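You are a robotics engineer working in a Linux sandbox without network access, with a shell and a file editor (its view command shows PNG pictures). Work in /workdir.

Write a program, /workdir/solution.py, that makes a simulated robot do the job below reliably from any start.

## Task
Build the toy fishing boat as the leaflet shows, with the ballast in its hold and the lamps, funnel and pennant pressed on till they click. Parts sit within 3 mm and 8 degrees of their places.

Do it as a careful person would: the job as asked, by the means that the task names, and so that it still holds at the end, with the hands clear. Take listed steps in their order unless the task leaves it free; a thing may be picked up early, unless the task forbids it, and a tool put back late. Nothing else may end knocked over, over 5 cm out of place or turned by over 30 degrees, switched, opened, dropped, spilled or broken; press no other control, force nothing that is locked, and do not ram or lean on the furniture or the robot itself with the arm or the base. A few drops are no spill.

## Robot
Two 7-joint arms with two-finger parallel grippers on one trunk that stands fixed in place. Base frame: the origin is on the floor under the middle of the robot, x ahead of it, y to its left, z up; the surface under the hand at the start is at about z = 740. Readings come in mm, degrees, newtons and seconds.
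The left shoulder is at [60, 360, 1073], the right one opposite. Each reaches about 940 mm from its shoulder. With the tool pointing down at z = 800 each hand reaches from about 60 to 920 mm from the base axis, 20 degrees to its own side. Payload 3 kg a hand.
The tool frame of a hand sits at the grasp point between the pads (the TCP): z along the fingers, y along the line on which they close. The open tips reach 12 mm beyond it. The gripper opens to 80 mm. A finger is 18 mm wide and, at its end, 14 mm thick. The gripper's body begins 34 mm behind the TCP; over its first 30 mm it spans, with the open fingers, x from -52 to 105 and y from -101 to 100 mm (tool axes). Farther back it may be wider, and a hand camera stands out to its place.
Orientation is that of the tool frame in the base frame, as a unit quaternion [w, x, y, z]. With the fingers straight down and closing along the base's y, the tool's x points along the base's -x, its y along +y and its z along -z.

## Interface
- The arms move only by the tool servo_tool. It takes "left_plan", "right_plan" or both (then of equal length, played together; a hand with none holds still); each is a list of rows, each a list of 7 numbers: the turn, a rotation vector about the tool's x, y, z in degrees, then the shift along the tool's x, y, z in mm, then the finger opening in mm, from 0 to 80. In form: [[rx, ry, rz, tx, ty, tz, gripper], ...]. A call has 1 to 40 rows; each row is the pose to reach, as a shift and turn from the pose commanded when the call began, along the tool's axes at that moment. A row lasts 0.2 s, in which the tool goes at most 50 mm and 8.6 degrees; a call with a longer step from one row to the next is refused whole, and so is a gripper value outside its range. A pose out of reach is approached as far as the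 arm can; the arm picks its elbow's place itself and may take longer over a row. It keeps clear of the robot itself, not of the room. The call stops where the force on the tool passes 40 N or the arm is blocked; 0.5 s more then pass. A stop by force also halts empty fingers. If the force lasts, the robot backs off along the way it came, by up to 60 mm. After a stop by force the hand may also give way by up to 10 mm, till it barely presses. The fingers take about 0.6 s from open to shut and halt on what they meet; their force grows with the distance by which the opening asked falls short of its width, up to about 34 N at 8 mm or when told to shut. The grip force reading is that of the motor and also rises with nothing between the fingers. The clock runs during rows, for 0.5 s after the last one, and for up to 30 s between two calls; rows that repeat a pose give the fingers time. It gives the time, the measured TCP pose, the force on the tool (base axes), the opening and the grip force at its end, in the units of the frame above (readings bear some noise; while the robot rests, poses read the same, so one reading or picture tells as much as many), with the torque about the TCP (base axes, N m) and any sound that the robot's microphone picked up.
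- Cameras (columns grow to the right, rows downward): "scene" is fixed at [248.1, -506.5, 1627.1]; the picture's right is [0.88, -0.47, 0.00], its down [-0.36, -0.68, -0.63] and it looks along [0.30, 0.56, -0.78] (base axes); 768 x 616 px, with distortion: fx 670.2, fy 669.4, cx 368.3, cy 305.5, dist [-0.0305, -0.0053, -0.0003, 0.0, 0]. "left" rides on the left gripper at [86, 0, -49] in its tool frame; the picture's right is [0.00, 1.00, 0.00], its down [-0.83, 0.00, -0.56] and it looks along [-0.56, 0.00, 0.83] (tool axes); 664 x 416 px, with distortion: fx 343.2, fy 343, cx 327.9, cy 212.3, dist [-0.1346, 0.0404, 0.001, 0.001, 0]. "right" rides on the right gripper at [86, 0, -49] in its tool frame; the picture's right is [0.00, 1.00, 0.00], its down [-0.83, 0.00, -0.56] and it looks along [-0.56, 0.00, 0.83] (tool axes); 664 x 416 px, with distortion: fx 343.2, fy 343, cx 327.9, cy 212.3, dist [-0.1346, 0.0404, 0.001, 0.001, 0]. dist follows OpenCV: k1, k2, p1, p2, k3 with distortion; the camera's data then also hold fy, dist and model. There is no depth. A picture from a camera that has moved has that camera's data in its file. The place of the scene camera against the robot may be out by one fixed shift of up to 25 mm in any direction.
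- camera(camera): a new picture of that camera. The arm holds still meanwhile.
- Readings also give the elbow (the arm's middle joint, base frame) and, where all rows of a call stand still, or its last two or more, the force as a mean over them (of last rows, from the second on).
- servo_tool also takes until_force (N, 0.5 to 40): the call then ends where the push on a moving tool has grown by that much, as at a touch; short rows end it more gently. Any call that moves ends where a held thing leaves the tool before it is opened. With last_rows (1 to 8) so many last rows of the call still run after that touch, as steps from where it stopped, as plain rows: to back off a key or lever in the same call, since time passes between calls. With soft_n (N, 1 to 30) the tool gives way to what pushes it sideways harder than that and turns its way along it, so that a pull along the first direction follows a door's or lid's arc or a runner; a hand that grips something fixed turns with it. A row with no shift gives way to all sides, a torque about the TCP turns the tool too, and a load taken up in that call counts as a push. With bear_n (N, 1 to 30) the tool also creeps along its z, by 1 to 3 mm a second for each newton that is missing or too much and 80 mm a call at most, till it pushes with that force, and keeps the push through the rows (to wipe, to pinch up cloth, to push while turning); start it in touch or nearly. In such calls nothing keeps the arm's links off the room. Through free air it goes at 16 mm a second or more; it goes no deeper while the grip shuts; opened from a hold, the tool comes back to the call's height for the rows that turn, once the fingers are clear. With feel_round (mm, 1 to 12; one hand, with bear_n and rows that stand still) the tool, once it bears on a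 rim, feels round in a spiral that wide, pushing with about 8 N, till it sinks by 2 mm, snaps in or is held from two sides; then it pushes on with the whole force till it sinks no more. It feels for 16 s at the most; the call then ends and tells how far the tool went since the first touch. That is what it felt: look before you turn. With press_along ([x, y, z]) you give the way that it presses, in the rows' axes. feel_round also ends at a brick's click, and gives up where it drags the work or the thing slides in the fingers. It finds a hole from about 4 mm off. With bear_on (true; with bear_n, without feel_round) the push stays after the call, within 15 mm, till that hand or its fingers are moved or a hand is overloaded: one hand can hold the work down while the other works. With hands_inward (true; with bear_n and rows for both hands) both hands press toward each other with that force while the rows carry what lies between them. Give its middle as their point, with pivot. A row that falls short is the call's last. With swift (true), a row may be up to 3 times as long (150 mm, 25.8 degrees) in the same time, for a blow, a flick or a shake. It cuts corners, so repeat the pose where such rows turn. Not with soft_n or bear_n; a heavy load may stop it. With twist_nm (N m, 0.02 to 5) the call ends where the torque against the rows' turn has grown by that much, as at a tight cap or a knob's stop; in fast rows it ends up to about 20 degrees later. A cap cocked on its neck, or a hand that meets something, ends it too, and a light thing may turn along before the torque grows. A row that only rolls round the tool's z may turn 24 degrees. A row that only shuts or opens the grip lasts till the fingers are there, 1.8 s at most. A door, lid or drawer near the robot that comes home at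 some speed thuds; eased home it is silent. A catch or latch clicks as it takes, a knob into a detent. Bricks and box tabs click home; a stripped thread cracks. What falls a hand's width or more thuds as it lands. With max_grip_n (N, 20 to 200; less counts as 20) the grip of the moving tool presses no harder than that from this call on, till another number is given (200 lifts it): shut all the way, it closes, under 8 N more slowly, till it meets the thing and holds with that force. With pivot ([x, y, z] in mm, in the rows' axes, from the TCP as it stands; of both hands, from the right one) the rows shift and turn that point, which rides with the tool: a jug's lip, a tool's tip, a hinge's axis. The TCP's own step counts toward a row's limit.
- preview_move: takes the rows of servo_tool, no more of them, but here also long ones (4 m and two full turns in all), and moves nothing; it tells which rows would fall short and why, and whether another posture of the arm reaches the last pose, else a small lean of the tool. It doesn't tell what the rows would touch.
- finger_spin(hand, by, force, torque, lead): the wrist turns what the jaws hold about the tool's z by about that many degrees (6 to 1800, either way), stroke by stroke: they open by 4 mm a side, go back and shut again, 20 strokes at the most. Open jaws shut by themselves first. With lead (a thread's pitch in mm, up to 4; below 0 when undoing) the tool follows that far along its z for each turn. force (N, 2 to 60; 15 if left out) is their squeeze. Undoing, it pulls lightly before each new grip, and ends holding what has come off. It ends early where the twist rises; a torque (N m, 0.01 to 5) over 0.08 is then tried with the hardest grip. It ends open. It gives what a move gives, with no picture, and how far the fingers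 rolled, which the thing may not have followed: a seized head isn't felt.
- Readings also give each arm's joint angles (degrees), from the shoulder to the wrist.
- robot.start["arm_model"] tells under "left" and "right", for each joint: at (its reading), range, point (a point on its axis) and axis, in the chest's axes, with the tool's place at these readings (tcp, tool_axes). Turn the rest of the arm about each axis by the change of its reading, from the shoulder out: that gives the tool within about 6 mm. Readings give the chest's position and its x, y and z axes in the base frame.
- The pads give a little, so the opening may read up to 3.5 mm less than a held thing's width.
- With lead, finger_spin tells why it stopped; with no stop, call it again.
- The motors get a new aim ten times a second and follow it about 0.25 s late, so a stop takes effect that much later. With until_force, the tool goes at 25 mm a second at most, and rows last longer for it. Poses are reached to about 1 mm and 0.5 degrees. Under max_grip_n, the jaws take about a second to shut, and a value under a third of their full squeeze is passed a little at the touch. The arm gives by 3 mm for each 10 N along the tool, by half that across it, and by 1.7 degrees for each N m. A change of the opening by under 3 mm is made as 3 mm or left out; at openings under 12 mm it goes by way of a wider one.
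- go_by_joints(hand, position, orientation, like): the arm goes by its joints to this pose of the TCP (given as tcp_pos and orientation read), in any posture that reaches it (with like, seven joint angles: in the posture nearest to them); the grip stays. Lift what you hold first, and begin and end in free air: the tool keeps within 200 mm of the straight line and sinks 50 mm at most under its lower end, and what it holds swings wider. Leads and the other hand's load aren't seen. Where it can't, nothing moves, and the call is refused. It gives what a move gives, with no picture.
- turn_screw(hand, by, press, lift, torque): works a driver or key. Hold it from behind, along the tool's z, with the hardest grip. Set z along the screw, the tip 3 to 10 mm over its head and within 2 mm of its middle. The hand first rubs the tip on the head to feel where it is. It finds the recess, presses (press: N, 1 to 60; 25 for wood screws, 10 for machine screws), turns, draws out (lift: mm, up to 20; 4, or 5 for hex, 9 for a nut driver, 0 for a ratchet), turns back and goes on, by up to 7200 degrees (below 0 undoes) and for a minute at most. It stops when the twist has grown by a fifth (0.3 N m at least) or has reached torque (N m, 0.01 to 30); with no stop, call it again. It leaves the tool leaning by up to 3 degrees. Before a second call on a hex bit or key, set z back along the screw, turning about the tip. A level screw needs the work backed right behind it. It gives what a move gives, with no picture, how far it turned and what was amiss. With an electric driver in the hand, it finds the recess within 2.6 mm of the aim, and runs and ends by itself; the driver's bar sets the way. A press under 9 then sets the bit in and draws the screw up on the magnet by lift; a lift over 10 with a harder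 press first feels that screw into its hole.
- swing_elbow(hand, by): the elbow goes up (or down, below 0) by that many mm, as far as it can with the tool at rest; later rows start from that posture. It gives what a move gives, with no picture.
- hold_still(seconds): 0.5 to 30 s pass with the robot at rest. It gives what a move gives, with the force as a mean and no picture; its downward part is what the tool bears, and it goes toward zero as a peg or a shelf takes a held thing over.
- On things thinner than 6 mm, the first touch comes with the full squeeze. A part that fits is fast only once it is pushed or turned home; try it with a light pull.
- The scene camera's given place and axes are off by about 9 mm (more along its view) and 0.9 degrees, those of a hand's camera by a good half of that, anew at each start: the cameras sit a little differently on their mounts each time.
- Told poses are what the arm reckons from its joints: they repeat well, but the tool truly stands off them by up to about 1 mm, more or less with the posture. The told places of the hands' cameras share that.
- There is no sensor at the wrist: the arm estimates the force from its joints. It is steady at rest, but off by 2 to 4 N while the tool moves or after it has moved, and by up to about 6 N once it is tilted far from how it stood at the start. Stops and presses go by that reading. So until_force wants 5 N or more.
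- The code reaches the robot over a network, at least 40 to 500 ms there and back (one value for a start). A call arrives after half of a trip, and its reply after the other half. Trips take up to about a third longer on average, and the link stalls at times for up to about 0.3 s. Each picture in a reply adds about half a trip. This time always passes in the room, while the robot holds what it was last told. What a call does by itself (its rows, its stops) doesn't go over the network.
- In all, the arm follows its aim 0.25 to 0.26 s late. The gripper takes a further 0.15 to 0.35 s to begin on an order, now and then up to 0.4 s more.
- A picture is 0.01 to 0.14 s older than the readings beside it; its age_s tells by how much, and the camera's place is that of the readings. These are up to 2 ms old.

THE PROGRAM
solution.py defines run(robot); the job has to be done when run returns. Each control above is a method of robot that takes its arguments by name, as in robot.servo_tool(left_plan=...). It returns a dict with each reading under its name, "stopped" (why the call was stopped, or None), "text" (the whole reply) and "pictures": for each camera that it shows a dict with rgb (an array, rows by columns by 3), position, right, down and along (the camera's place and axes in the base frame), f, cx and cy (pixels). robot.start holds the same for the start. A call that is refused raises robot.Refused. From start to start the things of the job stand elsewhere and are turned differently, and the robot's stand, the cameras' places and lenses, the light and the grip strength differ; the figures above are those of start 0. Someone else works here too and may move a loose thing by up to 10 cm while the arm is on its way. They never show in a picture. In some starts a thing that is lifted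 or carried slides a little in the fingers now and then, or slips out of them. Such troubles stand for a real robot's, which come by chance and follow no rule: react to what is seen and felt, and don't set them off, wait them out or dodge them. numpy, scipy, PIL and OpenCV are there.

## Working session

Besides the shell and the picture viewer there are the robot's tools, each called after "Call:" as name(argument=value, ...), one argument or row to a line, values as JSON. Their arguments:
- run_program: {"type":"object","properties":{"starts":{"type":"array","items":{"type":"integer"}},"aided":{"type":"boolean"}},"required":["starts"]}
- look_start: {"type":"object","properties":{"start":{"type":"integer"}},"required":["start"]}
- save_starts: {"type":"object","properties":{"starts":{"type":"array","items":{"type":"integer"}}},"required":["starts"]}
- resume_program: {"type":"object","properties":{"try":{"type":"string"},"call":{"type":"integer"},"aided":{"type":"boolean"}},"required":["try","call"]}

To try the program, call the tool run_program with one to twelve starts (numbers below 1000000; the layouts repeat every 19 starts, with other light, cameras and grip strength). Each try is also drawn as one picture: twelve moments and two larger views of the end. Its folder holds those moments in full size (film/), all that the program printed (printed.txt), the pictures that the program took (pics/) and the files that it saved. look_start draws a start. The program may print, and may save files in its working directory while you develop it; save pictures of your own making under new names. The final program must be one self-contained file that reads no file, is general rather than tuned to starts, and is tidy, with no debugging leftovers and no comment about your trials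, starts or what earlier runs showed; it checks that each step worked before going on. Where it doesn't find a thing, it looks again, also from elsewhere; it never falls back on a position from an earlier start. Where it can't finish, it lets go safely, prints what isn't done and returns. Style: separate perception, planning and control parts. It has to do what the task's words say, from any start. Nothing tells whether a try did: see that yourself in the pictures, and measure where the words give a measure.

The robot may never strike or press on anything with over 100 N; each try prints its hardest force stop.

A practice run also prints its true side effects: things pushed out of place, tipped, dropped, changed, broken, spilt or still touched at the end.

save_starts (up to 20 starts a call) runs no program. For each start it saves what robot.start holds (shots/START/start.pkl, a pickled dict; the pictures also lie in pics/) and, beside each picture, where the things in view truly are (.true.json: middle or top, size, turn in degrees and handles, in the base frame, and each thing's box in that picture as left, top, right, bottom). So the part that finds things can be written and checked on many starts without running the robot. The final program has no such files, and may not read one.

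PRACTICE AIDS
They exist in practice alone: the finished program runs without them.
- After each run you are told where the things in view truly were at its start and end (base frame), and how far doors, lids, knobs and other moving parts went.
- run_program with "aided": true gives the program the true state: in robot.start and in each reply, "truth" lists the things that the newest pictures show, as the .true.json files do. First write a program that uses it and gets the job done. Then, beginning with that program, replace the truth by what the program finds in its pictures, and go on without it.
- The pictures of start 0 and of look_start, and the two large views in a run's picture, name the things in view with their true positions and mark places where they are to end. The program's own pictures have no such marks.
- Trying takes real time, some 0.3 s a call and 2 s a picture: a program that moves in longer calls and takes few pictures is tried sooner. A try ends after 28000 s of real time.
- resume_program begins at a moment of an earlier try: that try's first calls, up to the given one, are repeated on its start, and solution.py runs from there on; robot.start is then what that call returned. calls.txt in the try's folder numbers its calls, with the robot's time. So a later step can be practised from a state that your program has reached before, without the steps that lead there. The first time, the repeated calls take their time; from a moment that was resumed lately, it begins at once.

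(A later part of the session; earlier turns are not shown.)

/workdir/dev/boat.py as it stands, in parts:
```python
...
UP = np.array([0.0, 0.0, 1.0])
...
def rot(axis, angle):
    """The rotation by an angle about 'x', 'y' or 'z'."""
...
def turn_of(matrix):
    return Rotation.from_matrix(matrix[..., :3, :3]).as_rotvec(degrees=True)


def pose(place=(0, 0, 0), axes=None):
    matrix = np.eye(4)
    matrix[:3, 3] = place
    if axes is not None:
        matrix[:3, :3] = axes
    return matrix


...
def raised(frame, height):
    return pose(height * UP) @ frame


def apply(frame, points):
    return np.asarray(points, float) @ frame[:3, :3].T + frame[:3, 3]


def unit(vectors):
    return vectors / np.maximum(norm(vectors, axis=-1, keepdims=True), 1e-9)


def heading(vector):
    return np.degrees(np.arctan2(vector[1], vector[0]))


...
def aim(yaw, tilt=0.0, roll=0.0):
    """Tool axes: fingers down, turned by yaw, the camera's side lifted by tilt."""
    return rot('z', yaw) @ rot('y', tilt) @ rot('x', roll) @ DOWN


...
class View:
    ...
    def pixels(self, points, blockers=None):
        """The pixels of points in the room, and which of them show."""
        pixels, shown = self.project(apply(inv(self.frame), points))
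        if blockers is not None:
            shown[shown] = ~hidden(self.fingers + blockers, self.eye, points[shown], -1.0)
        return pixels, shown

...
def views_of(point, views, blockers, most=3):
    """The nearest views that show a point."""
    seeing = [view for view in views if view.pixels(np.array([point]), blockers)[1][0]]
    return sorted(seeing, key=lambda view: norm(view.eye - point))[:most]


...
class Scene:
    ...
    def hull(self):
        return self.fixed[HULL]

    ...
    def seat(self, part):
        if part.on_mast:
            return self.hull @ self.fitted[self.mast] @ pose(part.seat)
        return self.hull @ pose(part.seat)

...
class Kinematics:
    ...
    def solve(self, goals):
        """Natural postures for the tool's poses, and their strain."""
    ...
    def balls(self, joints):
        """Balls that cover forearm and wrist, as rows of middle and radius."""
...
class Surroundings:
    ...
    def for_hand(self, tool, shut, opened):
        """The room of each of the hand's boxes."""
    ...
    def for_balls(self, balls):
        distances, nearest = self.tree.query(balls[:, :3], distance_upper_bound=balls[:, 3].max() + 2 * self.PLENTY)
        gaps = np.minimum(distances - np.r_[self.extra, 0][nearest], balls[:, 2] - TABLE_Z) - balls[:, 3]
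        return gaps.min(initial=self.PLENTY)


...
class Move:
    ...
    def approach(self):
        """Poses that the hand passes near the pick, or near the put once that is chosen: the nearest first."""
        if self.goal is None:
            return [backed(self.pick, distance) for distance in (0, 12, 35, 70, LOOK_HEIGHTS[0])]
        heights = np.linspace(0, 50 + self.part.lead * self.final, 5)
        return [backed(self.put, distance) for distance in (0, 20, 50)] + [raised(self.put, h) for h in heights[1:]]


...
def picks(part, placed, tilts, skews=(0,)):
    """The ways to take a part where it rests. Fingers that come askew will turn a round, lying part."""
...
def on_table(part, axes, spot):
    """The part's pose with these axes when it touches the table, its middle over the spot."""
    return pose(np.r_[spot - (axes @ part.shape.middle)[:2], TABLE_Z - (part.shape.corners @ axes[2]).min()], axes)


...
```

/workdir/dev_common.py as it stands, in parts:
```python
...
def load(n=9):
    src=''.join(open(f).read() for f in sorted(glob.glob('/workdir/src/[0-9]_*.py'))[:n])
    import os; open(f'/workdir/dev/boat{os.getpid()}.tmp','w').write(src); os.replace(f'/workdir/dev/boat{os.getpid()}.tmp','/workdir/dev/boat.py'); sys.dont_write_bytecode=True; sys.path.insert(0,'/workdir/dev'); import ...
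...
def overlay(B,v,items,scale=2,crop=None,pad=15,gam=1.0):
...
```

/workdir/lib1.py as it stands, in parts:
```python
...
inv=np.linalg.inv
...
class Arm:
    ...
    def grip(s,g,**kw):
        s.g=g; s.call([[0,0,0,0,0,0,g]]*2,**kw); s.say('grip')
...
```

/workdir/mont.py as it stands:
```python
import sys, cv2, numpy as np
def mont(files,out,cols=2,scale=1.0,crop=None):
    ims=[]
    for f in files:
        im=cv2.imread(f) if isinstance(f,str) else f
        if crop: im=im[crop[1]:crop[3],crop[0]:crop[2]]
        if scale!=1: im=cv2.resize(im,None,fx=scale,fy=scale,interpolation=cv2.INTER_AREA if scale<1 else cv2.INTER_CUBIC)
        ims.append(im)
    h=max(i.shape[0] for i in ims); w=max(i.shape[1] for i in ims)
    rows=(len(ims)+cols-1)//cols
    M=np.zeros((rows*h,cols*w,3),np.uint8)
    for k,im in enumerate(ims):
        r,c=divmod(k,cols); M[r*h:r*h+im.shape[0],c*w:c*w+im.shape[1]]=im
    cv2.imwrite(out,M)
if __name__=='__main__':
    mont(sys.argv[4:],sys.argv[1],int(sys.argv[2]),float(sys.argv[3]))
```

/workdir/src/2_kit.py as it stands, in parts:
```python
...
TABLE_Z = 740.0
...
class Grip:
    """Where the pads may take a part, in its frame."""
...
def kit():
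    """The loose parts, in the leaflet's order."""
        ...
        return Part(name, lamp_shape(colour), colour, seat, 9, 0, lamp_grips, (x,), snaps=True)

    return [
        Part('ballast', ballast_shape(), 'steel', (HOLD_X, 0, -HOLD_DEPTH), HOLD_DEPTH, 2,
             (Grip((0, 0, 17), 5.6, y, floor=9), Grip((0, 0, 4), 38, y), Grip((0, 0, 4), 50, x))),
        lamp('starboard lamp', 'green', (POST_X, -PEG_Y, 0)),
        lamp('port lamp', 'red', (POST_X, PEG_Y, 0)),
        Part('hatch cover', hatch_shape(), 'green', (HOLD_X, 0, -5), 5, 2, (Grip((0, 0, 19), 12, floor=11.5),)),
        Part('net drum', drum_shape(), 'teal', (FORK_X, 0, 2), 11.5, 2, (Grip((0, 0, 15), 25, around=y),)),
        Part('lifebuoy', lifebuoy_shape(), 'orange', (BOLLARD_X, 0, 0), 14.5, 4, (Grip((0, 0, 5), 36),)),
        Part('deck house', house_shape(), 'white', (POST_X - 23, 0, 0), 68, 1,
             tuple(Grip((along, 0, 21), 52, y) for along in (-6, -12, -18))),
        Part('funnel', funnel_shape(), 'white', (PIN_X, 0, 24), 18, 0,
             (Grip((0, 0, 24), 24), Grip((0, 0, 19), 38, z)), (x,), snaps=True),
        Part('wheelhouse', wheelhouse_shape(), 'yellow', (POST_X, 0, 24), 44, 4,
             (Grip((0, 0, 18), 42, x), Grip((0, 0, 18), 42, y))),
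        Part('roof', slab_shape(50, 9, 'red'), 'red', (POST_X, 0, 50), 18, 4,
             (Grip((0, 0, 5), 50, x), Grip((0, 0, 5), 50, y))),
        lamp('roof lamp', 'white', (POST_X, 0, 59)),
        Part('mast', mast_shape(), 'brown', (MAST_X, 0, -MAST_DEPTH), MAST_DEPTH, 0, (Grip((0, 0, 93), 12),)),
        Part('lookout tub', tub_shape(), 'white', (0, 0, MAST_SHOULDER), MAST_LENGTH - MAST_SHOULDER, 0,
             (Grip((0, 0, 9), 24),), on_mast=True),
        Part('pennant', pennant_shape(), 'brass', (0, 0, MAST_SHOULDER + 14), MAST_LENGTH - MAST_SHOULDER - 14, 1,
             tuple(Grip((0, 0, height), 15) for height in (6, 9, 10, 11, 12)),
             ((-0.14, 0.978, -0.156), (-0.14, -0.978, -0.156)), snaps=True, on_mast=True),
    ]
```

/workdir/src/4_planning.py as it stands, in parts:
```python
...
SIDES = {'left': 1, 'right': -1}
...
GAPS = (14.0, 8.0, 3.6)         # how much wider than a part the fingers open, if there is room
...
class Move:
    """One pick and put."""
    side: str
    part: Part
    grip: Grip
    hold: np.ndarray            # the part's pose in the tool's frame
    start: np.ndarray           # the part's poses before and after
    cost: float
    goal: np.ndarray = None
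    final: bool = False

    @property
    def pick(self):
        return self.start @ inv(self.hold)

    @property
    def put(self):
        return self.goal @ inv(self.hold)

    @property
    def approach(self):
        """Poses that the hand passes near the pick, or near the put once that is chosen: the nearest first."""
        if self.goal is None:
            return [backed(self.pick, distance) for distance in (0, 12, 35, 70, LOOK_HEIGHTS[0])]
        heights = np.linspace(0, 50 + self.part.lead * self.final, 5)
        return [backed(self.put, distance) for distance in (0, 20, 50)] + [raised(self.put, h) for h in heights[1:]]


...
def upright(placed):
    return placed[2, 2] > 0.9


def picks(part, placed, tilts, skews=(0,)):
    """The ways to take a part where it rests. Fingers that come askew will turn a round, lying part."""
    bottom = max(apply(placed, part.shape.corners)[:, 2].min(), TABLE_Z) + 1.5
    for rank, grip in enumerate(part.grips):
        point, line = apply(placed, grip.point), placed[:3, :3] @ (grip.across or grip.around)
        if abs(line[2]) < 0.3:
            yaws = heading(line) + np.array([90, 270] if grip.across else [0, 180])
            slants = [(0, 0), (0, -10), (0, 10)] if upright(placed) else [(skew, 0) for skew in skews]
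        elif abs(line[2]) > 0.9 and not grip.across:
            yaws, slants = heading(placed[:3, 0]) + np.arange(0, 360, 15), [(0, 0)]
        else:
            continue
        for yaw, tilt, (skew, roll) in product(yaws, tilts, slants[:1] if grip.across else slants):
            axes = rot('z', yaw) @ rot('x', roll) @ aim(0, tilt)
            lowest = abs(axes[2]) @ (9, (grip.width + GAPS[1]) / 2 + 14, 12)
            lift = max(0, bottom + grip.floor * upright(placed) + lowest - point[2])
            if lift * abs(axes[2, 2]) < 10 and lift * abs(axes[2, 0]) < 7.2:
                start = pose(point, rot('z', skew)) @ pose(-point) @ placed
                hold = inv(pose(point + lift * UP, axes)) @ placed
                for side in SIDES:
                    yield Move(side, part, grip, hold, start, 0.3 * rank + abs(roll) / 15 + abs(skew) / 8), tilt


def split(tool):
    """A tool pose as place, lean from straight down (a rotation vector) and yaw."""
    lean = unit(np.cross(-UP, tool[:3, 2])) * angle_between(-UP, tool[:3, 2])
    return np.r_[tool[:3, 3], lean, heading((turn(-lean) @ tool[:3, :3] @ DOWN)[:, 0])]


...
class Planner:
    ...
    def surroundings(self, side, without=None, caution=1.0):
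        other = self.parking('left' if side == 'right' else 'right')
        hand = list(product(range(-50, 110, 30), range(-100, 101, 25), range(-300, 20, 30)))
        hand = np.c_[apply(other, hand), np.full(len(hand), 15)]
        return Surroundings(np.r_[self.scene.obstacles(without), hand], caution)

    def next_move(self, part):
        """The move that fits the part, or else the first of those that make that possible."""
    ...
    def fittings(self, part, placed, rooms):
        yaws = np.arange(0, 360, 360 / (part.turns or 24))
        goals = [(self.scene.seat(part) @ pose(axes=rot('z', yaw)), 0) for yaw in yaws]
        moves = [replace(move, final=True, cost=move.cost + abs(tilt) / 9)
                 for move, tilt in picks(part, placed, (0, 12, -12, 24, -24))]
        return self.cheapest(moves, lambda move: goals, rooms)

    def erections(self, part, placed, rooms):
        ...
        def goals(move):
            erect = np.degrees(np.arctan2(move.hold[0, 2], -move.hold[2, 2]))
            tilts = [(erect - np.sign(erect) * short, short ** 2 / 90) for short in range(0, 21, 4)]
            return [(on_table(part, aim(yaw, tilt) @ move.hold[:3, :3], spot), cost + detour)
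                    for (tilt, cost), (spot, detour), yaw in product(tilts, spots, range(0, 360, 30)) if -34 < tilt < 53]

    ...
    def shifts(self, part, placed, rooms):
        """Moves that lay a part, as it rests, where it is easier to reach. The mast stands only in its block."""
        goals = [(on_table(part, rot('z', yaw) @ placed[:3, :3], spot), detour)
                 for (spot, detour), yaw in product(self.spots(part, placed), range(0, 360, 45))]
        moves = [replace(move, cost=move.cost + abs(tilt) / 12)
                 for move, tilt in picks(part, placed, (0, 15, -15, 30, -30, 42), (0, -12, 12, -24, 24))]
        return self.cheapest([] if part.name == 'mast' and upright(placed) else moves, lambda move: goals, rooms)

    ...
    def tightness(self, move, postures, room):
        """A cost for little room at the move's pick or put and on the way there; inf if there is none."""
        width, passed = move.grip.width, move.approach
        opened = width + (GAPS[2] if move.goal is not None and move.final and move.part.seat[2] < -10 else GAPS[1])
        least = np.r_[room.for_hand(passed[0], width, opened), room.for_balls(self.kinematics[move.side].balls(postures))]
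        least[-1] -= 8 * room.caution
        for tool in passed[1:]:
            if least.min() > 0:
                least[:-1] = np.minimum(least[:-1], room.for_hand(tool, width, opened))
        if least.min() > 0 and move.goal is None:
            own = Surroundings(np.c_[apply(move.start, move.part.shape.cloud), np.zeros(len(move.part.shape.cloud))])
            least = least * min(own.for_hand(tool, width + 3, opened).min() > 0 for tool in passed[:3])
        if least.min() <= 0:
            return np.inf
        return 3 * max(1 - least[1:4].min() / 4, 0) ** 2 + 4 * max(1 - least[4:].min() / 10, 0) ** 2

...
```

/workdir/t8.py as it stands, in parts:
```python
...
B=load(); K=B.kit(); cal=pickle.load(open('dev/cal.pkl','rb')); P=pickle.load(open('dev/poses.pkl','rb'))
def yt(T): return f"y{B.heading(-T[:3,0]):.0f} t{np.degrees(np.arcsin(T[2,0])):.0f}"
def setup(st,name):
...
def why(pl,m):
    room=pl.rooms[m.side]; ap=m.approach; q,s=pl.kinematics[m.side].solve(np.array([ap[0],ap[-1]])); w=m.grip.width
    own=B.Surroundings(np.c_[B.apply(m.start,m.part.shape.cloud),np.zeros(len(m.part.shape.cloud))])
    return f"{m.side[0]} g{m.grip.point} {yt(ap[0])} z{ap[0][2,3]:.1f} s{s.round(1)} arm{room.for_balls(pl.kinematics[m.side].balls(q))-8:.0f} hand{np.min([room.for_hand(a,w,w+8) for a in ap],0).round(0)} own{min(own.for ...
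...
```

View /workdir/v/a.png

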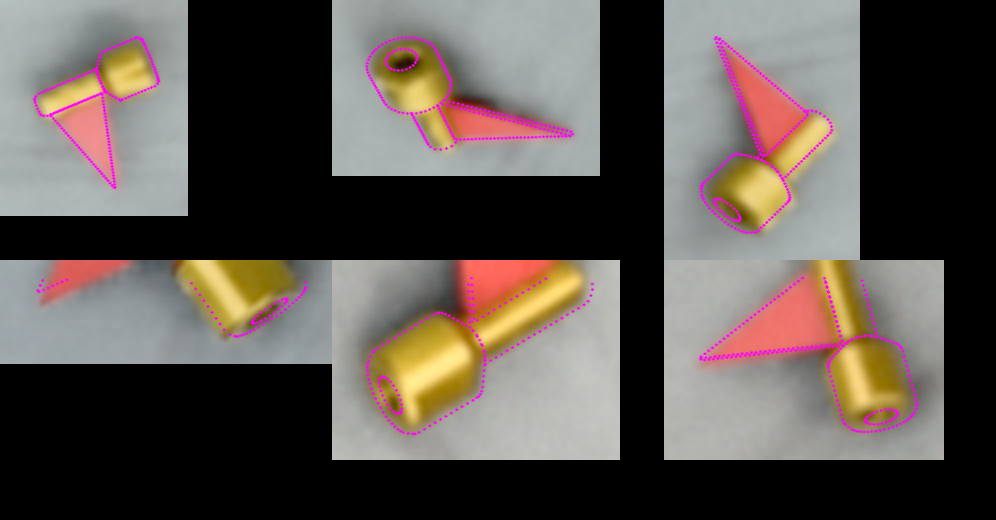

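```bash
cd /workdir && sed -i 's/for height in (6, 9, 10, 11, 12))/for height in (6, 12, 13, 14))/' src/2_kit.py && cat > t9.py <<'E'
from t8 import *
pl,sc,p=setup(0,'pennant'); placed=sc.loose[p]
for m,t in B.picks(p,placed,(-33,-29,46,51)):
    if m.side=='right' and abs(m.hold[2,2])>.2 and m.hold[2,2]<0:
        print(why(pl,m))
        erect = np.degrees(np.arctan2(m.hold[0, 2], -m.hold[2, 2]))
        for short in (12,14,16,18,20):
            tilt=erect-np.sign(erect)*short
            m2=replace(m,goal=B.on_table(p,B.aim(150,tilt)@m.hold[:3,:3],np.array([450,-300.])))
            print('      ',short,round(tilt),m2.put[2,3].round(1),pl.rooms['right'].for_hand(m2.put,15,23).round(1)[[0,1,4,7,9,10]],end='')
        print()
E
python3 t9.py
```

```text
r g(0, 0, 6) y18 t46 z756.7 s[0. 0.] arm17 hand[ 1.  5. 15. 20. 24. 21. 25.  3. 25. 25. 25.] own0.8 hold [-0.8  0.  -0.6]
       12 -41 747.7 [ -7.9  -4.3  18.4  25.  -21.6 -21.3]       14 -39 748.2 [ -7.4  -3.7  20.1  25.  -17.5 -16.6]       16 -37 748.6 [ -7.   -3.2  21.8  25.  -13.4 -12. ]       18 -35 749.1 [-6.5 -2.6 23.5 25.  -9.2 -7.4]       20 -33 749.5 [-6.1 -2.1 25.  25.  -5.1 -2.7]
r g(0, 0, 6) y18 t51 z756.4 s[0. 0.] arm13 hand[ 1.  4. 13. 18. 19. 15. 25.  1. 25. 25. 25.] own0.8 hold [-0.74  0.   -0.67]
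       12 -36 747.7 [ -7.9  -4.1  21.5  25.  -12.5 -10.8]       14 -34 748.1 [-7.4 -3.5 23.2 25.  -8.3 -6.2]       16 -32 748.6 [-7.  -2.9 24.9 25.  -4.1 -1.5]       18 -30 749.0 [-6.5 -2.4 25.  25.   0.1  3.2]       20 -28 749.4 [-6.  -1.8 25.  25.   4.2  7.8]
r g(0, 0, 6) y-162 t-33 z756.8 s[0.2 0.2] arm17 hand[ 1.  5. 17. 25. 25. 25. 25. 25. 14.  2.  5.] own0.8 hold [ 0.91 -0.   -0.41]
       12 54 747.7 [ -7.2  -4.5   9.8 -10.9  25.   25. ]       14 52 748.2 [-6.9 -4.  11.6 -8.1 25.  25. ]       16 50 748.6 [-6.6 -3.6 13.4 -5.2 25.  25. ]       18 48 749.1 [-6.2 -3.1 15.2 -2.4 25.  25. ]       20 46 749.5 [-5.9 -2.6 17.   0.4 25.  25. ]
r g(0, 0, 6) y-162 t-29 z756.7 s[0.2 0.2] arm17 hand[ 1.  5. 18. 25. 25. 25. 25. 25. 16.  5.  8.] own0.8 hold [ 0.94 -0.   -0.34]
       12 58 747.7 [ -6.9  -4.4   7.1 -15.5  25.   25. ]       14 56 748.2 [ -6.6  -4.    8.9 -12.8  25.   25. ]       16 54 748.6 [ -6.3  -3.6  10.7 -10.   25.   25. ]       18 52 749.1 [-6.  -3.1 12.5 -7.2 25.  25. ]       20 50 749.5 [-5.7 -2.7 14.3 -4.4 25.  25. ]
r g(0, 0, 12) y18 t46 z756.7 s[0. 0.] arm17 hand[ 1.  5. 15. 20. 21. 17. 25.  3. 25. 25. 25.] own0.8 hold [-0.8  0.  -0.6]
       12 -41 753.6 [ -1.9   1.6  24.3  25.  -15.7 -15.3]       14 -39 754.1 [ -1.5   2.2  25.   25.  -11.6 -10.7]       16 -37 754.5 [-1.1  2.7 25.  25.  -7.5 -6.1]       18 -35 754.9 [-0.7  3.2 25.  25.  -3.4 -1.5]       20 -33 755.3 [-0.3  3.7 25.  25.   0.7  3.1]
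r g(0, 0, 12) y18 t51 z756.4 s[0. 0.] arm13 hand[ 1.  4. 13. 18. 15. 12. 25.  1. 25. 25. 25.] own0.8 hold [-0.74  0.   -0.67]
       12 -36 753.6 [-2.   1.8 25.  25.  -6.5 -4.9]       14 -34 754.0 [-1.5  2.4 25.  25.  -2.4 -0.3]       16 -32 754.5 [-1.1  3.  25.  25.   1.8  4.4]       18 -30 754.9 [-0.6  3.5 25.  25.   5.9  9. ]       20 -28 755.2 [-0.2  4.  25.  25.  10.1 13.6]
r g(0, 0, 12) y-162 t-33 z756.8 s[0.2 0.2] arm17 hand[ 1.  5. 17. 25. 25. 25. 25. 25. 15.  2.  5.] own0.7 hold [ 0.91 -0.   -0.41]
       12 54 753.6 [-1.3  1.4 15.8 -5.  25.  25. ]       14 52 754.1 [-1.   1.9 17.6 -2.2 25.  25. ]       16 50 754.5 [-0.7  2.3 19.3  0.6 25.  25. ]       18 48 754.9 [-0.4  2.8 21.1  3.4 25.  25. ]       20 46 755.3 [-0.1  3.2 22.8  6.2 25.  25. ]
r g(0, 0, 12) y-162 t-29 z756.7 s[0.2 0.2] arm17 hand[ 1.  5. 18. 25. 25. 25. 25. 25. 17.  5.  9.] own0.3 hold [ 0.94 -0.   -0.34]
       12 58 753.6 [-1.   1.5 13.  -9.6 25.  25. ]       14 56 754.1 [-0.7  1.9 14.8 -6.8 25.  25. ]       16 54 754.5 [-0.4  2.3 16.6 -4.1 25.  25. ]       18 52 754.9 [-0.2  2.7 18.4 -1.3 25.  25. ]       20 50 755.3 [ 0.1  3.1 20.1  1.4 25.  25. ]
r g(0, 0, 13) y18 t46 z756.7 s[0. 0.] arm17 hand[ 1.  5. 15. 20. 20. 17. 25.  3. 25. 25. 25.] own0.8 hold [-0.8  0.  -0.6]
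       12 -41 754.6 [ -1.    2.6  25.   25.  -14.7 -14.4]       14 -39 755.0 [ -0.5   3.1  25.   25.  -10.6  -9.8]       16 -37 755.5 [-0.1  3.7 25.  25.  -6.5 -5.1]       18 -35 755.9 [ 0.3  4.2 25.  25.  -2.4 -0.5]       20 -33 756.3 [ 0.7  4.7 25.  25.   1.7  4.1]
r g(0, 0, 13) y18 t51 z756.4 s[0. 0.] arm14 hand[ 1.  4. 13. 18. 14. 11. 25.  1. 25. 25. 25.] own0.8 hold [-0.74  0.   -0.67]
       12 -36 754.6 [-1.   2.8 25.  25.  -5.6 -3.9]       14 -34 755.0 [-0.6  3.4 25.  25.  -1.4  0.7]       16 -32 755.4 [-0.1  3.9 25.  25.   2.7  5.4]       18 -30 755.8 [ 0.3  4.5 25.  25.   6.9 10. ]       20 -28 756.2 [ 0.8  5.  25.  25.  11.  14.6]
r g(0, 0, 13) y-162 t-33 z756.8 s[0.2 0.2] arm17 hand[ 1.  5. 17. 25. 25. 25. 25. 25. 16.  2.  5.] own-0.1 hold [ 0.91 -0.   -0.41]
       12 54 754.6 [-0.3  2.4 16.7 -4.  25.  25. ]       14 52 755.1 [-0.   2.9 18.5 -1.2 25.  25. ]       16 50 755.5 [ 0.3  3.3 20.3  1.6 25.  25. ]       18 48 755.9 [ 0.6  3.7 22.1  4.4 25.  25. ]       20 46 756.3 [ 0.9  4.2 23.8  7.2 25.  25. ]
r g(0, 0, 13) y-162 t-29 z756.7 s[0.2 0.2] arm17 hand[ 1.  5. 18. 25. 25. 25. 25. 25. 17.  5.  9.] own-0.6 hold [ 0.94 -0.   -0.34]
       12 58 754.6 [ 0.   2.5 14.  -8.6 25.  25. ]       14 56 755.0 [ 0.3  2.9 15.8 -5.9 25.  25. ]       16 54 755.5 [ 0.5  3.3 17.6 -3.1 25.  25. ]       18 52 755.9 [ 0.8  3.7 19.4 -0.4 25.  25. ]       20 50 756.3 [ 1.1  4.1 21.1  2.4 25.  25. ]
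r g(0, 0, 14) y18 t46 z756.7 s[0. 0.] arm17 hand[ 1.  5. 15. 20. 19. 16. 25.  3. 25. 25. 25.] own0.3 hold [-0.8  0.  -0.6]
       12 -41 755.6 [  0.    3.6  25.   25.  -13.7 -13.4]       14 -39 756.0 [ 0.4  4.1 25.  25.  -9.6 -8.8]       16 -37 756.5 [ 0.9  4.6 25.  25.  -5.5 -4.2]       18 -35 756.9 [ 1.3  5.2 25.  25.  -1.4  0.4]       20 -33 757.2 [ 1.7  5.7 25.  25.   2.7  5. ]
r g(0, 0, 14) y18 t51 z756.4 s[0. 0.] arm14 hand[ 1.  4. 13. 18. 14. 10. 25.  1. 25. 25. 25.] own0.5 hold [-0.74  0.   -0.67]
       12 -36 755.6 [-0.   3.8 25.  25.  -4.6 -2.9]       14 -34 756.0 [ 0.4  4.4 25.  25.  -0.4  1.7]       16 -32 756.4 [ 0.9  4.9 25.  25.   3.7  6.3]       18 -30 756.8 [ 1.3  5.5 25.  25.   7.9 11. ]       20 -28 757.2 [ 1.8  6.  25.  25.  12.  15.6]
r g(0, 0, 14) y-162 t-33 z756.8 s[0.2 0.2] arm17 hand[ 1.  5. 17. 25. 25. 25. 25. 25. 16.  2.  5.] own-0.7 hold [ 0.91 -0.   -0.41]
       12 54 755.6 [ 0.7  3.4 17.7 -3.  25.  25. ]       14 52 756.0 [ 1.   3.8 19.5 -0.2 25.  25. ]       16 50 756.5 [ 1.3  4.3 21.3  2.6 25.  25. ]       18 48 756.9 [ 1.6  4.7 23.   5.4 25.  25. ]       20 46 757.3 [ 1.9  5.1 24.7  8.2 25.  25. ]
r g(0, 0, 14) y-162 t-29 z756.7 s[0.2 0.2] arm17 hand[ 1.  5. 18. 25. 25. 25. 25. 25. 18.  6.  9.] own-0.6 hold [ 0.94 -0.   -0.34]
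       12 58 755.6 [ 1.   3.4 15.  -7.6 25.  25. ]       14 56 756.0 [ 1.3  3.9 16.8 -4.9 25.  25. ]       16 54 756.5 [ 1.5  4.3 18.6 -2.1 25.  25. ]       18 52 756.9 [ 1.8  4.7 20.3  0.6 25.  25. ]       20 50 757.2 [ 2.   5.1 22.1  3.4 25.  25. ]
```

```bash
cd /workdir && python3 - <<'E'
import re
s=open('src/2_kit.py').read()
s=s.replace("tuple(Grip((0, 0, height), 15) for height in (6, 12, 13, 14)),","(Grip((0, 0, 6), 15), Grip((0, 0, 12), 15)),")
open('src/2_kit.py','w').write(s)
s=open('src/4_planning.py').read()
s=s.replace("return [(on_table(part, aim(yaw, tilt) @ move.hold[:3, :3], spot), cost + detour)","return [(raised(on_table(part, aim(yaw, tilt) @ move.hold[:3, :3], spot), 1.5), cost + detour)")
open('src/4_planning.py','w').write(s)
E
(python3 t7.py 0 1 2 3 4 5 6 7 8 9 > dev/o1.txt & python3 t7.py 10 11 12 13 14 15 16 17 18 > dev/o2.txt; wait); head -60 dev/o1.txt; grep -h -c NONE dev/o?.txt; grep -h -E "NONE|start" dev/o?.txt | grep -v starboard.*] | tr '\n' ';'
```

```text
start 0 11220
   ballast   r 3.7 w6 [y56 t-12 > y90 t-12] 0.4s
   starboard r 11.5 w14 [y137 t40 > y180 t-30[ 418. -320.]] l 2.7 w14 [y30 t24 > y-135 t24] 1.5s
   port lamp r 8.9 w14 [y-151 t-29 > y0 t49[ 417. -320.]] l 2.7 w14 [y30 t24 > y-45 t24] 2.0s
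   hatch cov l 0.0 w12 [y-157 t0 > y45 t0] 0.8s
   net drum  l 0.8 w25 [y-149 t0 > y0 t0] 0.3s
   lifebuoy  l 0.0 w36 [y5 t0 > y-120 t-0] 0.3s
   deck hous l 11.0 w52 [y79 t42 > y79 t42[450. 450.]] l 5.4 w52 [y-101 t24 > y90 t24] 2.1s
   funnel    l 8.9 w38 [y-45 t-15 > y-135 t-15[507. 463.]] l 5.3 w24 [y-45 t46 > y-150 t-32[523. 452.]] l 1.3 w24 [y30 t12 > y-90 t12] 3.5s
   wheelhous l 0.8 w42 [y-14 t-0 > y-90 t-0] 0.3s
   roof      r 0.3 w50 [y-25 t-0 > y90 t0] 0.1s
   roof lamp l 5.5 w14 [y-138 t-29 > y90 t49[415.  32.]] r 1.0 w14 [y-150 t-0 > y30 t0] 2.2s
   mast      r 0.0 w12 [y-61 t-0 > y-45 t0] 0.5s
   lookout t l 0.0 w24 [y-123 t0 > y-90 t-0] 0.5s
   pennant   r 9.6 w15 [y-162 t-33 > y-0 t46[ 493. -272.]] l 0.0 w15 [y-128 t-0 > y-120 t-0] 2.2s
start 1 12138
   ballast   r 6.2 w6 [y-3 t0 > y90 t0] 0.6s
   starboard r 6.2 w14 [y-177 t46 > y180 t-32[417. 244.]] r 1.4 w14 [y0 t12 > y150 t12] 2.0s
   port lamp r 7.5 w20 [y165 t-0 > y-150 t-0[410. 113.]] l 4.9 w14 [y120 t-29 > y60 t49[416. 106.]] r 0.1 w14 [y-135 t0 > y-15 t0] 4.4s
   hatch cov r 0.0 w12 [y-72 t0 > y45 t0] 0.8s
   net drum  l 0.8 w25 [y-103 t0 > y0 t0] 0.4s
   lifebuoy  l 0.0 w36 [y-176 t0 > y-120 t-0] 0.6s
   deck hous l 3.4 w52 [y-98 t-12 > y-90 t-12] 1.4s
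   funnel    NONE [714.   1. 751.] 3.7s
   wheelhous l 0.8 w42 [y-84 t0 > y-90 t-0] 0.2s
   roof      l 1.0 w50 [y-24 t-0 > y-90 t-0] 0.1s
   roof lamp r 7.0 w14 [y148 t-24 > y0 t50[ 418. -211.]] l 0.0 w14 [y-0 t0 > y-105 t-0] 1.2s
   mast      r 0.0 w12 [y-73 t0 > y-60 t-0] 0.3s
   lookout t l 1.3 w24 [y-101 t-12 > y-30 t-12] 0.6s
   pennant   r 9.7 w15 [y77 t46 > y60 t-33[ 632. -434.]] r 0.3 w15 [y-68 t0 > y60 t0] 1.2s
start 2 10829
   ballast   r 5.4 w6 [y93 t-12 > y90 t-12] 0.6s
   starboard r 9.1 w14 [y126 t40 > y90 t-30[ 520. -338.]] r 1.3 w14 [y-15 t12 > y165 t12] 1.3s
   port lamp r 10.3 w20 [y142 t15 > y-38 t15[ 561. -327.]] r 6.2 w14 [y-128 t46 > y90 t-32[ 555. -336.]] r 1.3 w14 [y-45 t12 > y-30 t12] 3.6s
   hatch cov r 0.1 w12 [y-154 t0 > y45 t-0] 0.3s
   net drum  l 0.8 w25 [y-153 t-0 > y0 t0] 0.2s
   lifebuoy  l 0.0 w36 [y-75 t0 > y-90 t0] 0.5s
   deck hous r 0.4 w52 [y50 t0 > y90 t-0] 0.2s
   funnel    r 11.7 w24 [y179 t30 > y-79 t30[ 559. -353.]] r 5.3 w24 [y101 t46 > y90 t-32[ 555. -338.]] r 1.3 w24 [y-45 t12 > y30 t12] 4.3s
   wheelhous l 1.7 w42 [y-64 t0 > y-90 t0] 0.4s
   roof      l 0.0 w50 [y1 t-0 > y-90 t0] 0.1s
   roof lamp r 8.7 w14 [y43 t-0 > y178 t-0[ 580. -299.]] r 5.6 w14 [y178 t-29 > y0 t49[ 592. -299.]] r 1.0 w14 [y180 t-0 > y-15 t0] 2.5s
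   mast      r 0.0 w12 [y-58 t0 > y-45 t0] 0.3s
   lookout t r 0.0 w24 [y-79 t-0 > y0 t0] 0.4s
   pennant   r 8.9 w15 [y116 t-29 > y-0 t50[ 493. -286.]] l 0.2 w15 [y-68 t0 > y-60 t0] 1.6s
start 3 12478
   ballast   r 5.3 w6 [y-154 t-12 > y90 t-12] 0.2s
   starboard r 14.7 w14 [y62 t-30 > y-175 t-30[ 425. -329.]] l 7.5 w14 [y-175 t46 > y-150 t-32[ 417. -329.]] l 2.7 w14 [y30 t24 > y-165 t24] 1.9s
   port lamp r 10.7 w14 [y65 t15 > y-70 t15[ 587. -321.]] r 7.2 w14 [y110 t-29 > y0 t49[ 417. -330.]] l 2.7 w14 [y30 t24 > y-0 t24] 2.7s
   hatch cov r 0.0 w12 [y-59 t-0 > y-60 t-0] 0.9s
   net drum  l 5.0 w25 [y8 t15 > y8 t15[450.  55.]] r 0.8 w25 [y-172 t0 > y180 t-0] 1.4s
   lifebuoy  r 0.0 w36 [y3 t-0 > y90 t0] 1.0s
   deck hous l 3.3 w52 [y-139 t-12 > y-90 t-12] 0.8s
   funnel    r 9.2 w24 [y149 t30 > y137 t30[401. 103.]] l 2.8 w24 [y137 t-29 > y0 t53[383. 125.]] r 0.0 w24 [y-135 t0 > y135 t-0] 4.0s
   wheelhous r 0.8 w42 [y103 t0 > y90 t0] 0.3s
   roof      l 2.8 w50 [y-173 t-0 > y-90 t-0] 0.4s
   roof lamp r 5.9 w14 [y107 t-29 > y0 t49[ 417. -295.]] l 1.3 w14 [y30 t12 > y-60 t12] 1.7s
   mast      r 0.0 w12 [y-55 t-0 > y-60 t-0] 0.3s
   lookout t r 1.3 w24 [y153 t-12 > y-30 t-12] 0.3s
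   pennant   l 12.3 w15 [y-123 t46 > y-120 t-33[ 408. -352.]] r 2.7 w15 [y157 t-24 > y105 t-24] 1.5s
6
6
start 0 11220;start 1 12138;   funnel    NONE [714.   1. 751.] 3.7s;start 2 10829;start 3 12478;start 4 11271;start 5 5474;   lifebuoy  NONE [804. 175. 738.] 0.1s;start 6 8092;   roof      NONE [512. 366. 738.] 0.1s;start 7 6477;   funnel    NONE [781. 180. 752.] 1.2s;start 8 12427;   net drum  NONE [648. 215. 739.] 0.8s;start 9 8092;   ballast   NONE [ 676. -244.  740.] 0.8s;start 10 12410;start 11 9180;   lifebuoy  NONE [760.  83. 739.] 1.4s;start 12 7327;   net drum  NONE [813. 236. 741.] 0.7s;start 13 7463;start 14 11305;start 15 10880;   port lamp NONE [524.  84. 748.] 3.2s;start 16 7905;start 17 7888;   deck hous NONE [792.  69. 738.] 1.0s;   lookout t NONE [ 910. -131.  739.] 0.8s;start 18 8262;   funnel    NONE [ 746. -123.  752.] 2.2s;
```

```bash
cd /workdir && cat > t9.py <<'E'
from t8 import *
import mont
ims=[]
for st,n in ((1,'funnel'),(5,'lifebuoy'),(6,'roof'),(7,'funnel'),(8,'net drum'),(9,'ballast'),(11,'lifebuoy'),(12,'net drum'),(15,'port lamp'),(17,'deck house'),(17,'lookout tub'),(18,'funnel')):
    pl,sc,p=setup(st,n); placed=sc.loose[p]
    S=[s for s in pickle.load(open(f'data/s{st}.pkl','rb')) if s['tag']=='survey']; V,cams=views_of(B,S,st)
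    v=B.views_of(placed[:3,3],V,[],1)[0]; uv=v.pixels(placed[None,:3,3])[0][0].astype(int)
    x0=np.clip(uv[0]-130,0,404); y0=np.clip(uv[1]-100,0,216)
    ims.append(overlay(B,v,[(p.shape,placed)],1,crop=(x0,y0,x0+260,y0+200)))
    best=[]
    ms=[m for m,t in B.picks(p,placed,(0,15,-15,30,-30,42),(0,-12,12,-24,24))]
    for side in B.SIDES:
        own=[m for m in ms if m.side==side]
        if not own: continue
        q,s=pl.kinematics[side].solve(np.array([m.approach[i] for m in own for i in(0,-1)])); s=s.reshape(-1,2).max(1)
        for m,qq,ss in zip(own,q.reshape(-1,2,7),s):
            if ss<np.inf:
                room=pl.rooms[side]; w=m.grip.width
                best.append((min(room.for_balls(pl.kinematics[side].balls(qq))-8,min(room.for_hand(a,w,w+8).min() for a in m.approach)),m))
    best.sort(key=lambda b:-b[0])
    print(st,n,placed[:3,3].round(),'hull',sc.hull[:2,3].round(),'leaf',sc.fixed[B.LEAFLET][:2,3].round(),len(ms),len(best),sum(b[0]>0 for b in best))
    for b in best[:1]: print('    ',why(pl,b[1]))
mont.mont(ims,'v/a.png',4)
E
python3 t9.py
```

```text
1 funnel [714.   1. 751.] hull [610.  -1.] leaf [839.  28.] 144 89 0
     l g(0, 0, 24) y139 t-15 z755.4 s[0.7 2.3] arm17 hand[-1. -1.  9.  8. -2.  8. 25. 12. 25. 25. 25.] own0.7 hold [-0.97  0.    0.26]
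5 lifebuoy [804. 175. 738.] hull [660. 150.] leaf [859. 170.] 0 0 0
6 roof [512. 366. 738.] hull [660.  50.] leaf [896.  54.] 0 0 0
7 funnel [781. 180. 752.] hull [661. 100.] leaf [874.  31.] 144 34 0
     l g(0, 0, 19) y-156 t15 z755.4 s[0. 0.] arm17 hand[ 1.  6. 20. 25. -0. 11. 24.  5. 25.  7.  5.] own0.7 hold [ 0.  1. -0.]
8 net drum [648. 215. 739.] hull [610.   1.] leaf [830.  -9.] 72 28 0
     l g(0, 0, 15) y-20 t15 z760.5 s[0. 0.] arm17 hand[ 0.  4.  3. -2. -1. 17. 25. 25. 25. 25. 25.] own-0.4 hold [ 0.25 -0.17 -0.95]
9 ballast [ 676. -244.  740.] hull [660.   0.] leaf [ 848. -117.] 32 15 0
     r g(0, 0, 17) y91 t15 z764.4 s[0. 0.] arm17 hand[10. 15. 25. 23. -2. -1.  4.  2. 25. 25. 25.] own0.7 hold [ 0.26  0.   -0.97]
11 lifebuoy [760.  83. 739.] hull [661.  -0.] leaf [859.  -1.] 48 21 0
     l g(0, 0, 5) y-67 t-0 z753.5 s[0. 0.] arm17 hand[-1. -1.  2. -2. -2.  0. 17. 25. 23.  4. 11.] own0.9 hold [ 0. -0. -1.]
12 net drum [813. 236. 741.] hull [660.  50.] leaf [874.  92.] 72 27 0
     l g(0, 0, 15) y-104 t29 z762.0 s[0. 0.] arm17 hand[  1.   6.  17.  24. -11.  -3.  17.  25.  25.  25.  25.] own-0.4 hold [ 0.49  0.17 -0.85]
15 port lamp [524.  84. 748.] hull [610.  49.] leaf [839.  70.] 144 100 0
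     l g(0, 0, 13.5) y-155 t30 z756.9 s[0.2 0. ] arm17 hand[-1.  1. 14. 21.  1. 25. 25. 17. 25. 25. 25.] own0.7 hold [-0.87 -0.   -0.5 ]
17 deck house [792.  69. 738.] hull [659.  50.] leaf [886. 138.] 72 18 0
     l g(-6, 0, 21) y103 t15 z758.9 s[3.6 3.4] arm17 hand[ 4.  9. 13. 16. -2.  5. 25. 25. 25. 25. 25.] own0.7 hold [ 0.26 -0.   -0.97]
17 lookout tub [ 910. -131.  739.] hull [659.  50.] leaf [886. 138.] 288 1 0
     r g(0, 0, 9) y166 t42 z756.4 s[4.4 0.8] arm14 hand[  1.   4.   7.   1. -12.  -9.  22.  -3.  25.  25.  25.] own0.7 hold [ 0.67  0.   -0.74]
18 funnel [ 746. -123.  752.] hull [660.  -0.] leaf [870.  43.] 144 54 0
     r g(0, 0, 19) y167 t-15 z755.4 s[0.  0.8] arm17 hand[-1. -1. 12. 21. 23. 25. 25. 15. 25. 25. 16.] own0.7 hold [-0. -1. -0.]
```

View /workdir/v/a.png

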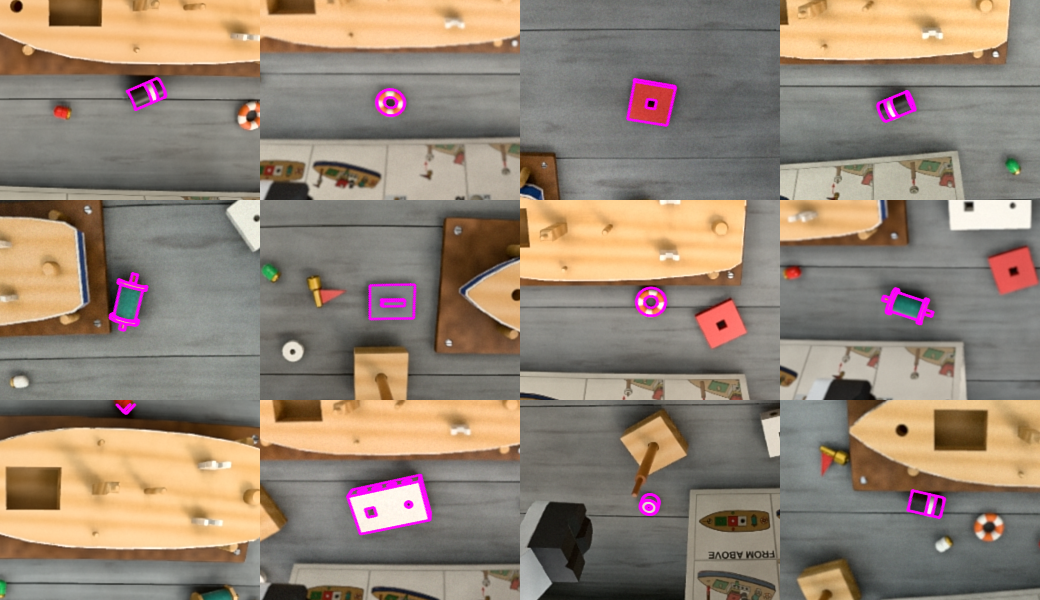

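```bash
cd /workdir && python3 - <<'E'
s=open('src/2_kit.py').read()
s=s.replace("""11.5, 2, (Grip((0, 0, 15), 25, around=y),)),""","""11.5, 2,
             (Grip((0, 0, 15), 25, around=y), Grip((0, 0, 15), 64, y), Grip((0, 0, 25), 44, y, floor=18.5))),""")
s=s.replace("for along in (-6, -12, -18))","for along in (-6, -12, -18, 6, -30, 18, 30))")
open('src/2_kit.py','w').write(s)
s=open('src/4_planning.py').read()
a=s.index("def picks("); b=s.index("def split(")
s=s[:a]+'''def picks(part, placed, tilts, skews=(0,), rolls=(0,)):
    """The ways to take a part where it rests. Fingers that come askew turn it a little as they shut."""
    bottom = max(apply(placed, part.shape.corners)[:, 2].min(), TABLE_Z) + 1.5
    for rank, grip in enumerate(part.grips):
        point, line = apply(placed, grip.point), placed[:3, :3] @ (grip.across or grip.around)
        if abs(line[2]) < 0.3 and grip.across:
            slants = product(heading(line) + np.array([90, 270]), [skew / 2 for skew in skews], [0])
        elif abs(line[2]) < 0.3:
            slants = product(heading(line) + np.array([0, 180]), skews, rolls)
        elif abs(line[2]) > 0.9 and not grip.across:
            slants = product(heading(placed[:3, 0]) + np.arange(0, 360, 15 / len(rolls)), [0], [0])
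        else:
            continue
        for (yaw, skew, roll), tilt in product(slants, tilts):
            axes = rot('z', yaw) @ rot('x', roll) @ aim(0, tilt)
            lowest = abs(axes[2]) @ (9, (grip.width + GAPS[1]) / 2 + 14, 12)
            lift = max(0, bottom + grip.floor * upright(placed) + lowest - point[2])
            shift = lift * unit(UP - axes[:, 1] * axes[2, 1]) / np.hypot(axes[2, 0], axes[2, 2])
            if abs(shift @ axes[:, 2]) < 10 and abs(shift @ axes[:, 0]) < 7.2:
                start = pose(point, rot('z', skew)) @ pose(-point) @ placed
                hold = inv(pose(point + shift, axes)) @ placed
                for side in SIDES:
                    yield Move(side, part, grip, hold, start, 0.3 * rank + abs(roll) / 12 + abs(skew) / 8), tilt


'''+s[b:]
s=s.replace('''        moves = [replace(move, cost=move.cost + abs(tilt) / 12)
                 for move, tilt in picks(part, placed, (0, 15, -15, 30, -30, 42), (0, -12, 12, -24, 24))]
''','''        if rooms['left'].caution < 1:
            ways = picks(part, placed, range(-32, 50, 8), range(-30, 31, 6), (0, -8, 8, -16, 16))
        else:
            ways = picks(part, placed, (0, 15, -15, 30, -30, 42), (0, -12, 12, -24, 24))
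        moves = [replace(move, cost=move.cost + abs(tilt) / 12) for move, tilt in ways]
''')
s=s.replace('''        opened = width + (GAPS[2] if move.goal is not None and move.final and move.part.seat[2] < -10 else GAPS[1])''','''        sunk = move.goal is not None and move.final and move.part.seat[2] < -10
        opened = width + (GAPS[2] if sunk or room.caution < 1 else GAPS[1])''')
open('src/4_planning.py','w').write(s)
E
python3 - <<'E'
from dev_common import *
B=load(); K=B.kit(); P=pickle.load(open('dev/poses.pkl','rb'))
for st in P:
    for p in K:
        T=P[st][p.name]; z=max(B.apply(T,p.shape.corners)[:,2].min(),0); 
        if B.upright(T): T=B.pose(T[:3,3],B.rot('z',B.heading(T[:3,0])))
        T[2,3]+=740+8*(p.name=='mast')-B.apply(T,p.shape.corners)[:,2].min(); P[st][p.name]=T
pickle.dump(P,open('dev/poses.pkl','wb'))
E
cat > t9.py <<'E'
from t8 import *
for st,n in ((1,'funnel'),(5,'lifebuoy'),(6,'roof'),(7,'funnel'),(8,'net drum'),(9,'ballast'),(11,'lifebuoy'),(12,'net drum'),(15,'port lamp'),(17,'deck house'),(17,'lookout tub'),(18,'funnel')):
    pl,sc,p=setup(st,n); placed=sc.loose[p]; t0=time.time(); m=pl.next_move(p)
    print(st,n,round(time.time()-t0,1),end=' ')
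    if m: print(m.side,round(m.cost,1),m.grip.width,yt(m.pick),'roll',np.degrees(m.pick[2,1]).round(),'skew',B.turn_of(m.start@np.linalg.inv(placed))[2].round()); continue
    best=[]; pl.rooms={s:pl.surroundings(s,p.shape,.3) for s in B.SIDES}
    ms=[m for m,t in B.picks(p,placed,range(-32, 50, 8), range(-30, 31, 6), (0, -8, 8, -16, 16))]
    for side in B.SIDES:
        own=[m for m in ms if m.side==side]
        q,s=pl.kinematics[side].solve(np.array([m.approach[i] for m in own for i in(0,-1)])); s=s.reshape(-1,2).max(1)
        for m,qq,ss in zip(own,q.reshape(-1,2,7),s):
            if ss<np.inf:
                room=pl.rooms[side]; w=m.grip.width
                best.append((min(room.for_balls(pl.kinematics[side].balls(qq))-2.4,min(room.for_hand(a,w,w+3.6).min() for a in m.approach)),m))
    best.sort(key=lambda b:-b[0])
    print(placed[:3,3].round(),'hull',sc.hull[:2,3].round(),'leaf',sc.fixed[B.LEAFLET][:2,3].round(),len(ms),len(best),sum(b[0]>0 for b in best))
    for b in best[:2]: print('    ',round(b[0],1),why(pl,b[1]))
E
python3 t9.py
```

```text
1 funnel 3.6 left 9.6 38 y-167 t-15 roll -0.0 skew -12.0
5 lifebuoy 0.6 left 2.9 36 y1 t0 roll 0.0 skew 0.0
6 roof 0.1 left 1.6 50 y-10 t12 roll 0.0 skew 0.0
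7 funnel 2.3 left 8.3 38 y-162 t15 roll -0.0 skew -6.0
8 net drum 0.4 left 2.0 64 y-107 t-12 roll -0.0 skew 0.0
9 ballast 1.4 right 12.0 5.6 y97 t15 roll 0.0 skew 6.0
11 lifebuoy 9.1 left 5.5 36 y14 t8 roll 0.0 skew 0.0
12 net drum 0.1 left 0.6 64 y-20 t0 roll 0.0 skew 0.0
15 port lamp 11.9 right 17.0 14 y-161 t-0 roll 8.0 skew -30.0
17 deck house 9.6 [792.  69. 740.] hull [659.  50.] leaf [886. 138.] 3388 804 0
     -2.5 l g(-6, 0, 21) y88 t0 z761.0 s[3.1 3.2] arm17 hand[ 8. 12. 18. 19. -2.  7. 25. 25. 25. 25. 25.] own0.7 hold [ 0.  0. -1.]
     -2.5 l g(-6, 0, 21) y88 t8 z761.0 s[1.6 1.6] arm17 hand[ 7. 12. 17. 19. -2. 15. 25. 25. 25. 25. 25.] own0.7 hold [ 0.14  0.   -0.99]
17 lookout tub 1.6 right 9.6 24 y-155 t32 roll 0.0 skew 0.0
18 funnel 4.5 right 8.9 38 y-1 t8 roll 0.0 skew 12.0
```

```bash
cd /workdir && python3 - <<'E'
s=open('src/4_planning.py').read()
s=s.replace("def picks(part, placed, tilts, skews=(0,), rolls=(0,)):","def picks(part, placed, tilts, skews=(0,), rolls=(0,), rises=(0,)):")
s=s.replace("for (yaw, skew, roll), tilt in product(slants, tilts):","for (yaw, skew, roll), tilt, rise in product(slants, tilts, rises):")
s=s.replace("lift = max(0, bottom + grip.floor * upright(placed) + lowest - point[2])","lift = max(0, bottom + grip.floor * upright(placed) + lowest - point[2]) + rise")
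s=s.replace('''                for side in SIDES:
                    yield Move(side, part, grip, hold, start, 0.3 * rank + abs(roll) / 12 + abs(skew) / 8), tilt
''','''                span = (grip.width + 18 * np.sin(np.radians(abs(skew)))) / np.cos(np.radians(skew))
                cost = 0.3 * rank + abs(roll) / 12 + abs(skew) / 8 + rise / 3
                yield from ((Move(side, part, grip, span, hold, start, cost), tilt) for side in SIDES)
''')
s=s.replace('''    grip: Grip
    hold: np.ndarray  ''','''    grip: Grip
    span: float                 # the part's width between the fingers before they turn it
    hold: np.ndarray  ''')
s=s.replace("(0, -8, 8, -16, 16))","(0, -8, 8, -16, 16), (0, 3, 6))")
s=s.replace("opened = width + (GAPS[2] if sunk","opened = move.span + (GAPS[2] if sunk")
s=s.replace("""                for move, tilt in picks(part, placed, (0, 12, -12, 24, -24))]""","""                for move, tilt in picks(part, placed, (0, 12, -12, 24, -24), rises=(0, 3))]""")
open('src/4_planning.py','w').write(s)
E
(python3 t7.py 0 1 2 3 4 5 6 7 8 9 > dev/o1.txt & python3 t7.py 10 11 12 13 14 15 16 17 18 > dev/o2.txt; wait); cat dev/o1.txt dev/o2.txt | python3 -c "
import sys,re
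for l in sys.stdin:
    if l.startswith('start'): st=l.split()[1]; continue
    c=[float(x) for x in re.findall(r'[lr] (\d+\.\d) w',l)]
    if 'NONE' in l or len(c)>3 or max(c)>14 or c[-1]>5.5 or float(l.split()[-1][:-1])>12: print(st,l.strip())
"
```

```text
0 deck hous l 7.9 w52 [y-101 t24 > y90 t24] 2.8s
1 ballast   r 6.2 w6 [y-3 t0 > y90 t0] 0.9s
3 starboard r 14.7 w14 [y62 t-30 > y-175 t-30[ 425. -329.]] l 7.5 w14 [y-175 t46 > y-150 t-32[ 417. -329.]] l 2.7 w14 [y30 t24 > y-165 t24] 3.0s
4 port lamp r 14.2 w14 [y150 t-15 > y162 t-15[ 459. -372.]] l 6.6 w14 [y162 t46 > y-120 t-32[ 451. -367.]] r 1.8 w14 [y0 t12 > y-30 t12] 3.8s
4 net drum  l 6.1 w64 [y-59 t-12 > y-90 t-12] 0.8s
6 ballast   l 10.1 w6 [y-97 t-15 > y-142 t-15[ 450. -335.]] r 6.9 w6 [y-142 t-12 > y90 t-12] 1.0s
8 ballast   r 5.8 w6 [y-128 t-12 > y90 t-12] 0.5s
9 ballast   r 12.0 w6 [y97 t15 > y91 t15[380. 105.]] r 5.6 w6 [y91 t0 > y90 t-0] 1.4s
9 wheelhous l 5.9 w42 [y-177 t24 > y-90 t24] 0.2s
10 ballast   r 12.3 w50 [y83 t0 > y173 t0[ 555. -279.]] r 5.9 w6 [y83 t-12 > y90 t-12] 2.4s
10 deck hous l 8.0 w52 [y-21 t15 > y69 t15[555. 386.]] l 4.7 w52 [y-111 t24 > y90 t24] 13.3s
12 pennant   r 16.7 w15 [y-170 t0 > y-170 t0[430. 101.]] r 9.6 w15 [y-170 t46 > y150 t-33[428.  93.]] r 0.1 w15 [y82 t0 > y120 t-0] 5.8s
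13 deck hous l 10.0 w52 [y-166 t-15 > y-121 t-15[485. 400.]] l 6.7 w52 [y-121 t24 > y90 t24] 8.7s
13 wheelhous l 8.2 w42 [y-176 t24 > y-90 t24] 0.1s
14 pennant   r 21.0 w15 [y49 t-0 > y-62 t-0[ 574. -378.]] r 10.8 w15 [y118 t46 > y90 t-33[ 568. -377.]] r 1.4 w15 [y-38 t12 > y60 t12] 2.6s
15 ballast   r 8.0 w6 [y-47 t-12 > y90 t-12] 0.5s
15 port lamp r 17.8 w14 [y-161 t-0 > y49 t-0[443. 321.]] l 7.2 w14 [y-131 t-29 > y-0 t49[417. 364.]] r 2.7 w14 [y105 t-24 > y135 t-24] 12.4s
17 deck hous l 11.3 w52 [y-77 t0 > y-167 t0[555. 470.]] l 2.6 w52 [y-167 t-12 > y-90 t-12] 22.4s
18 pennant   r 15.5 w15 [y-102 t30 > y-69 t30[ 607. -339.]] r 9.1 w15 [y111 t-29 > y0 t50[ 633. -337.]] r 0.3 w15 [y112 t-0 > y120 t-0] 2.8s
```

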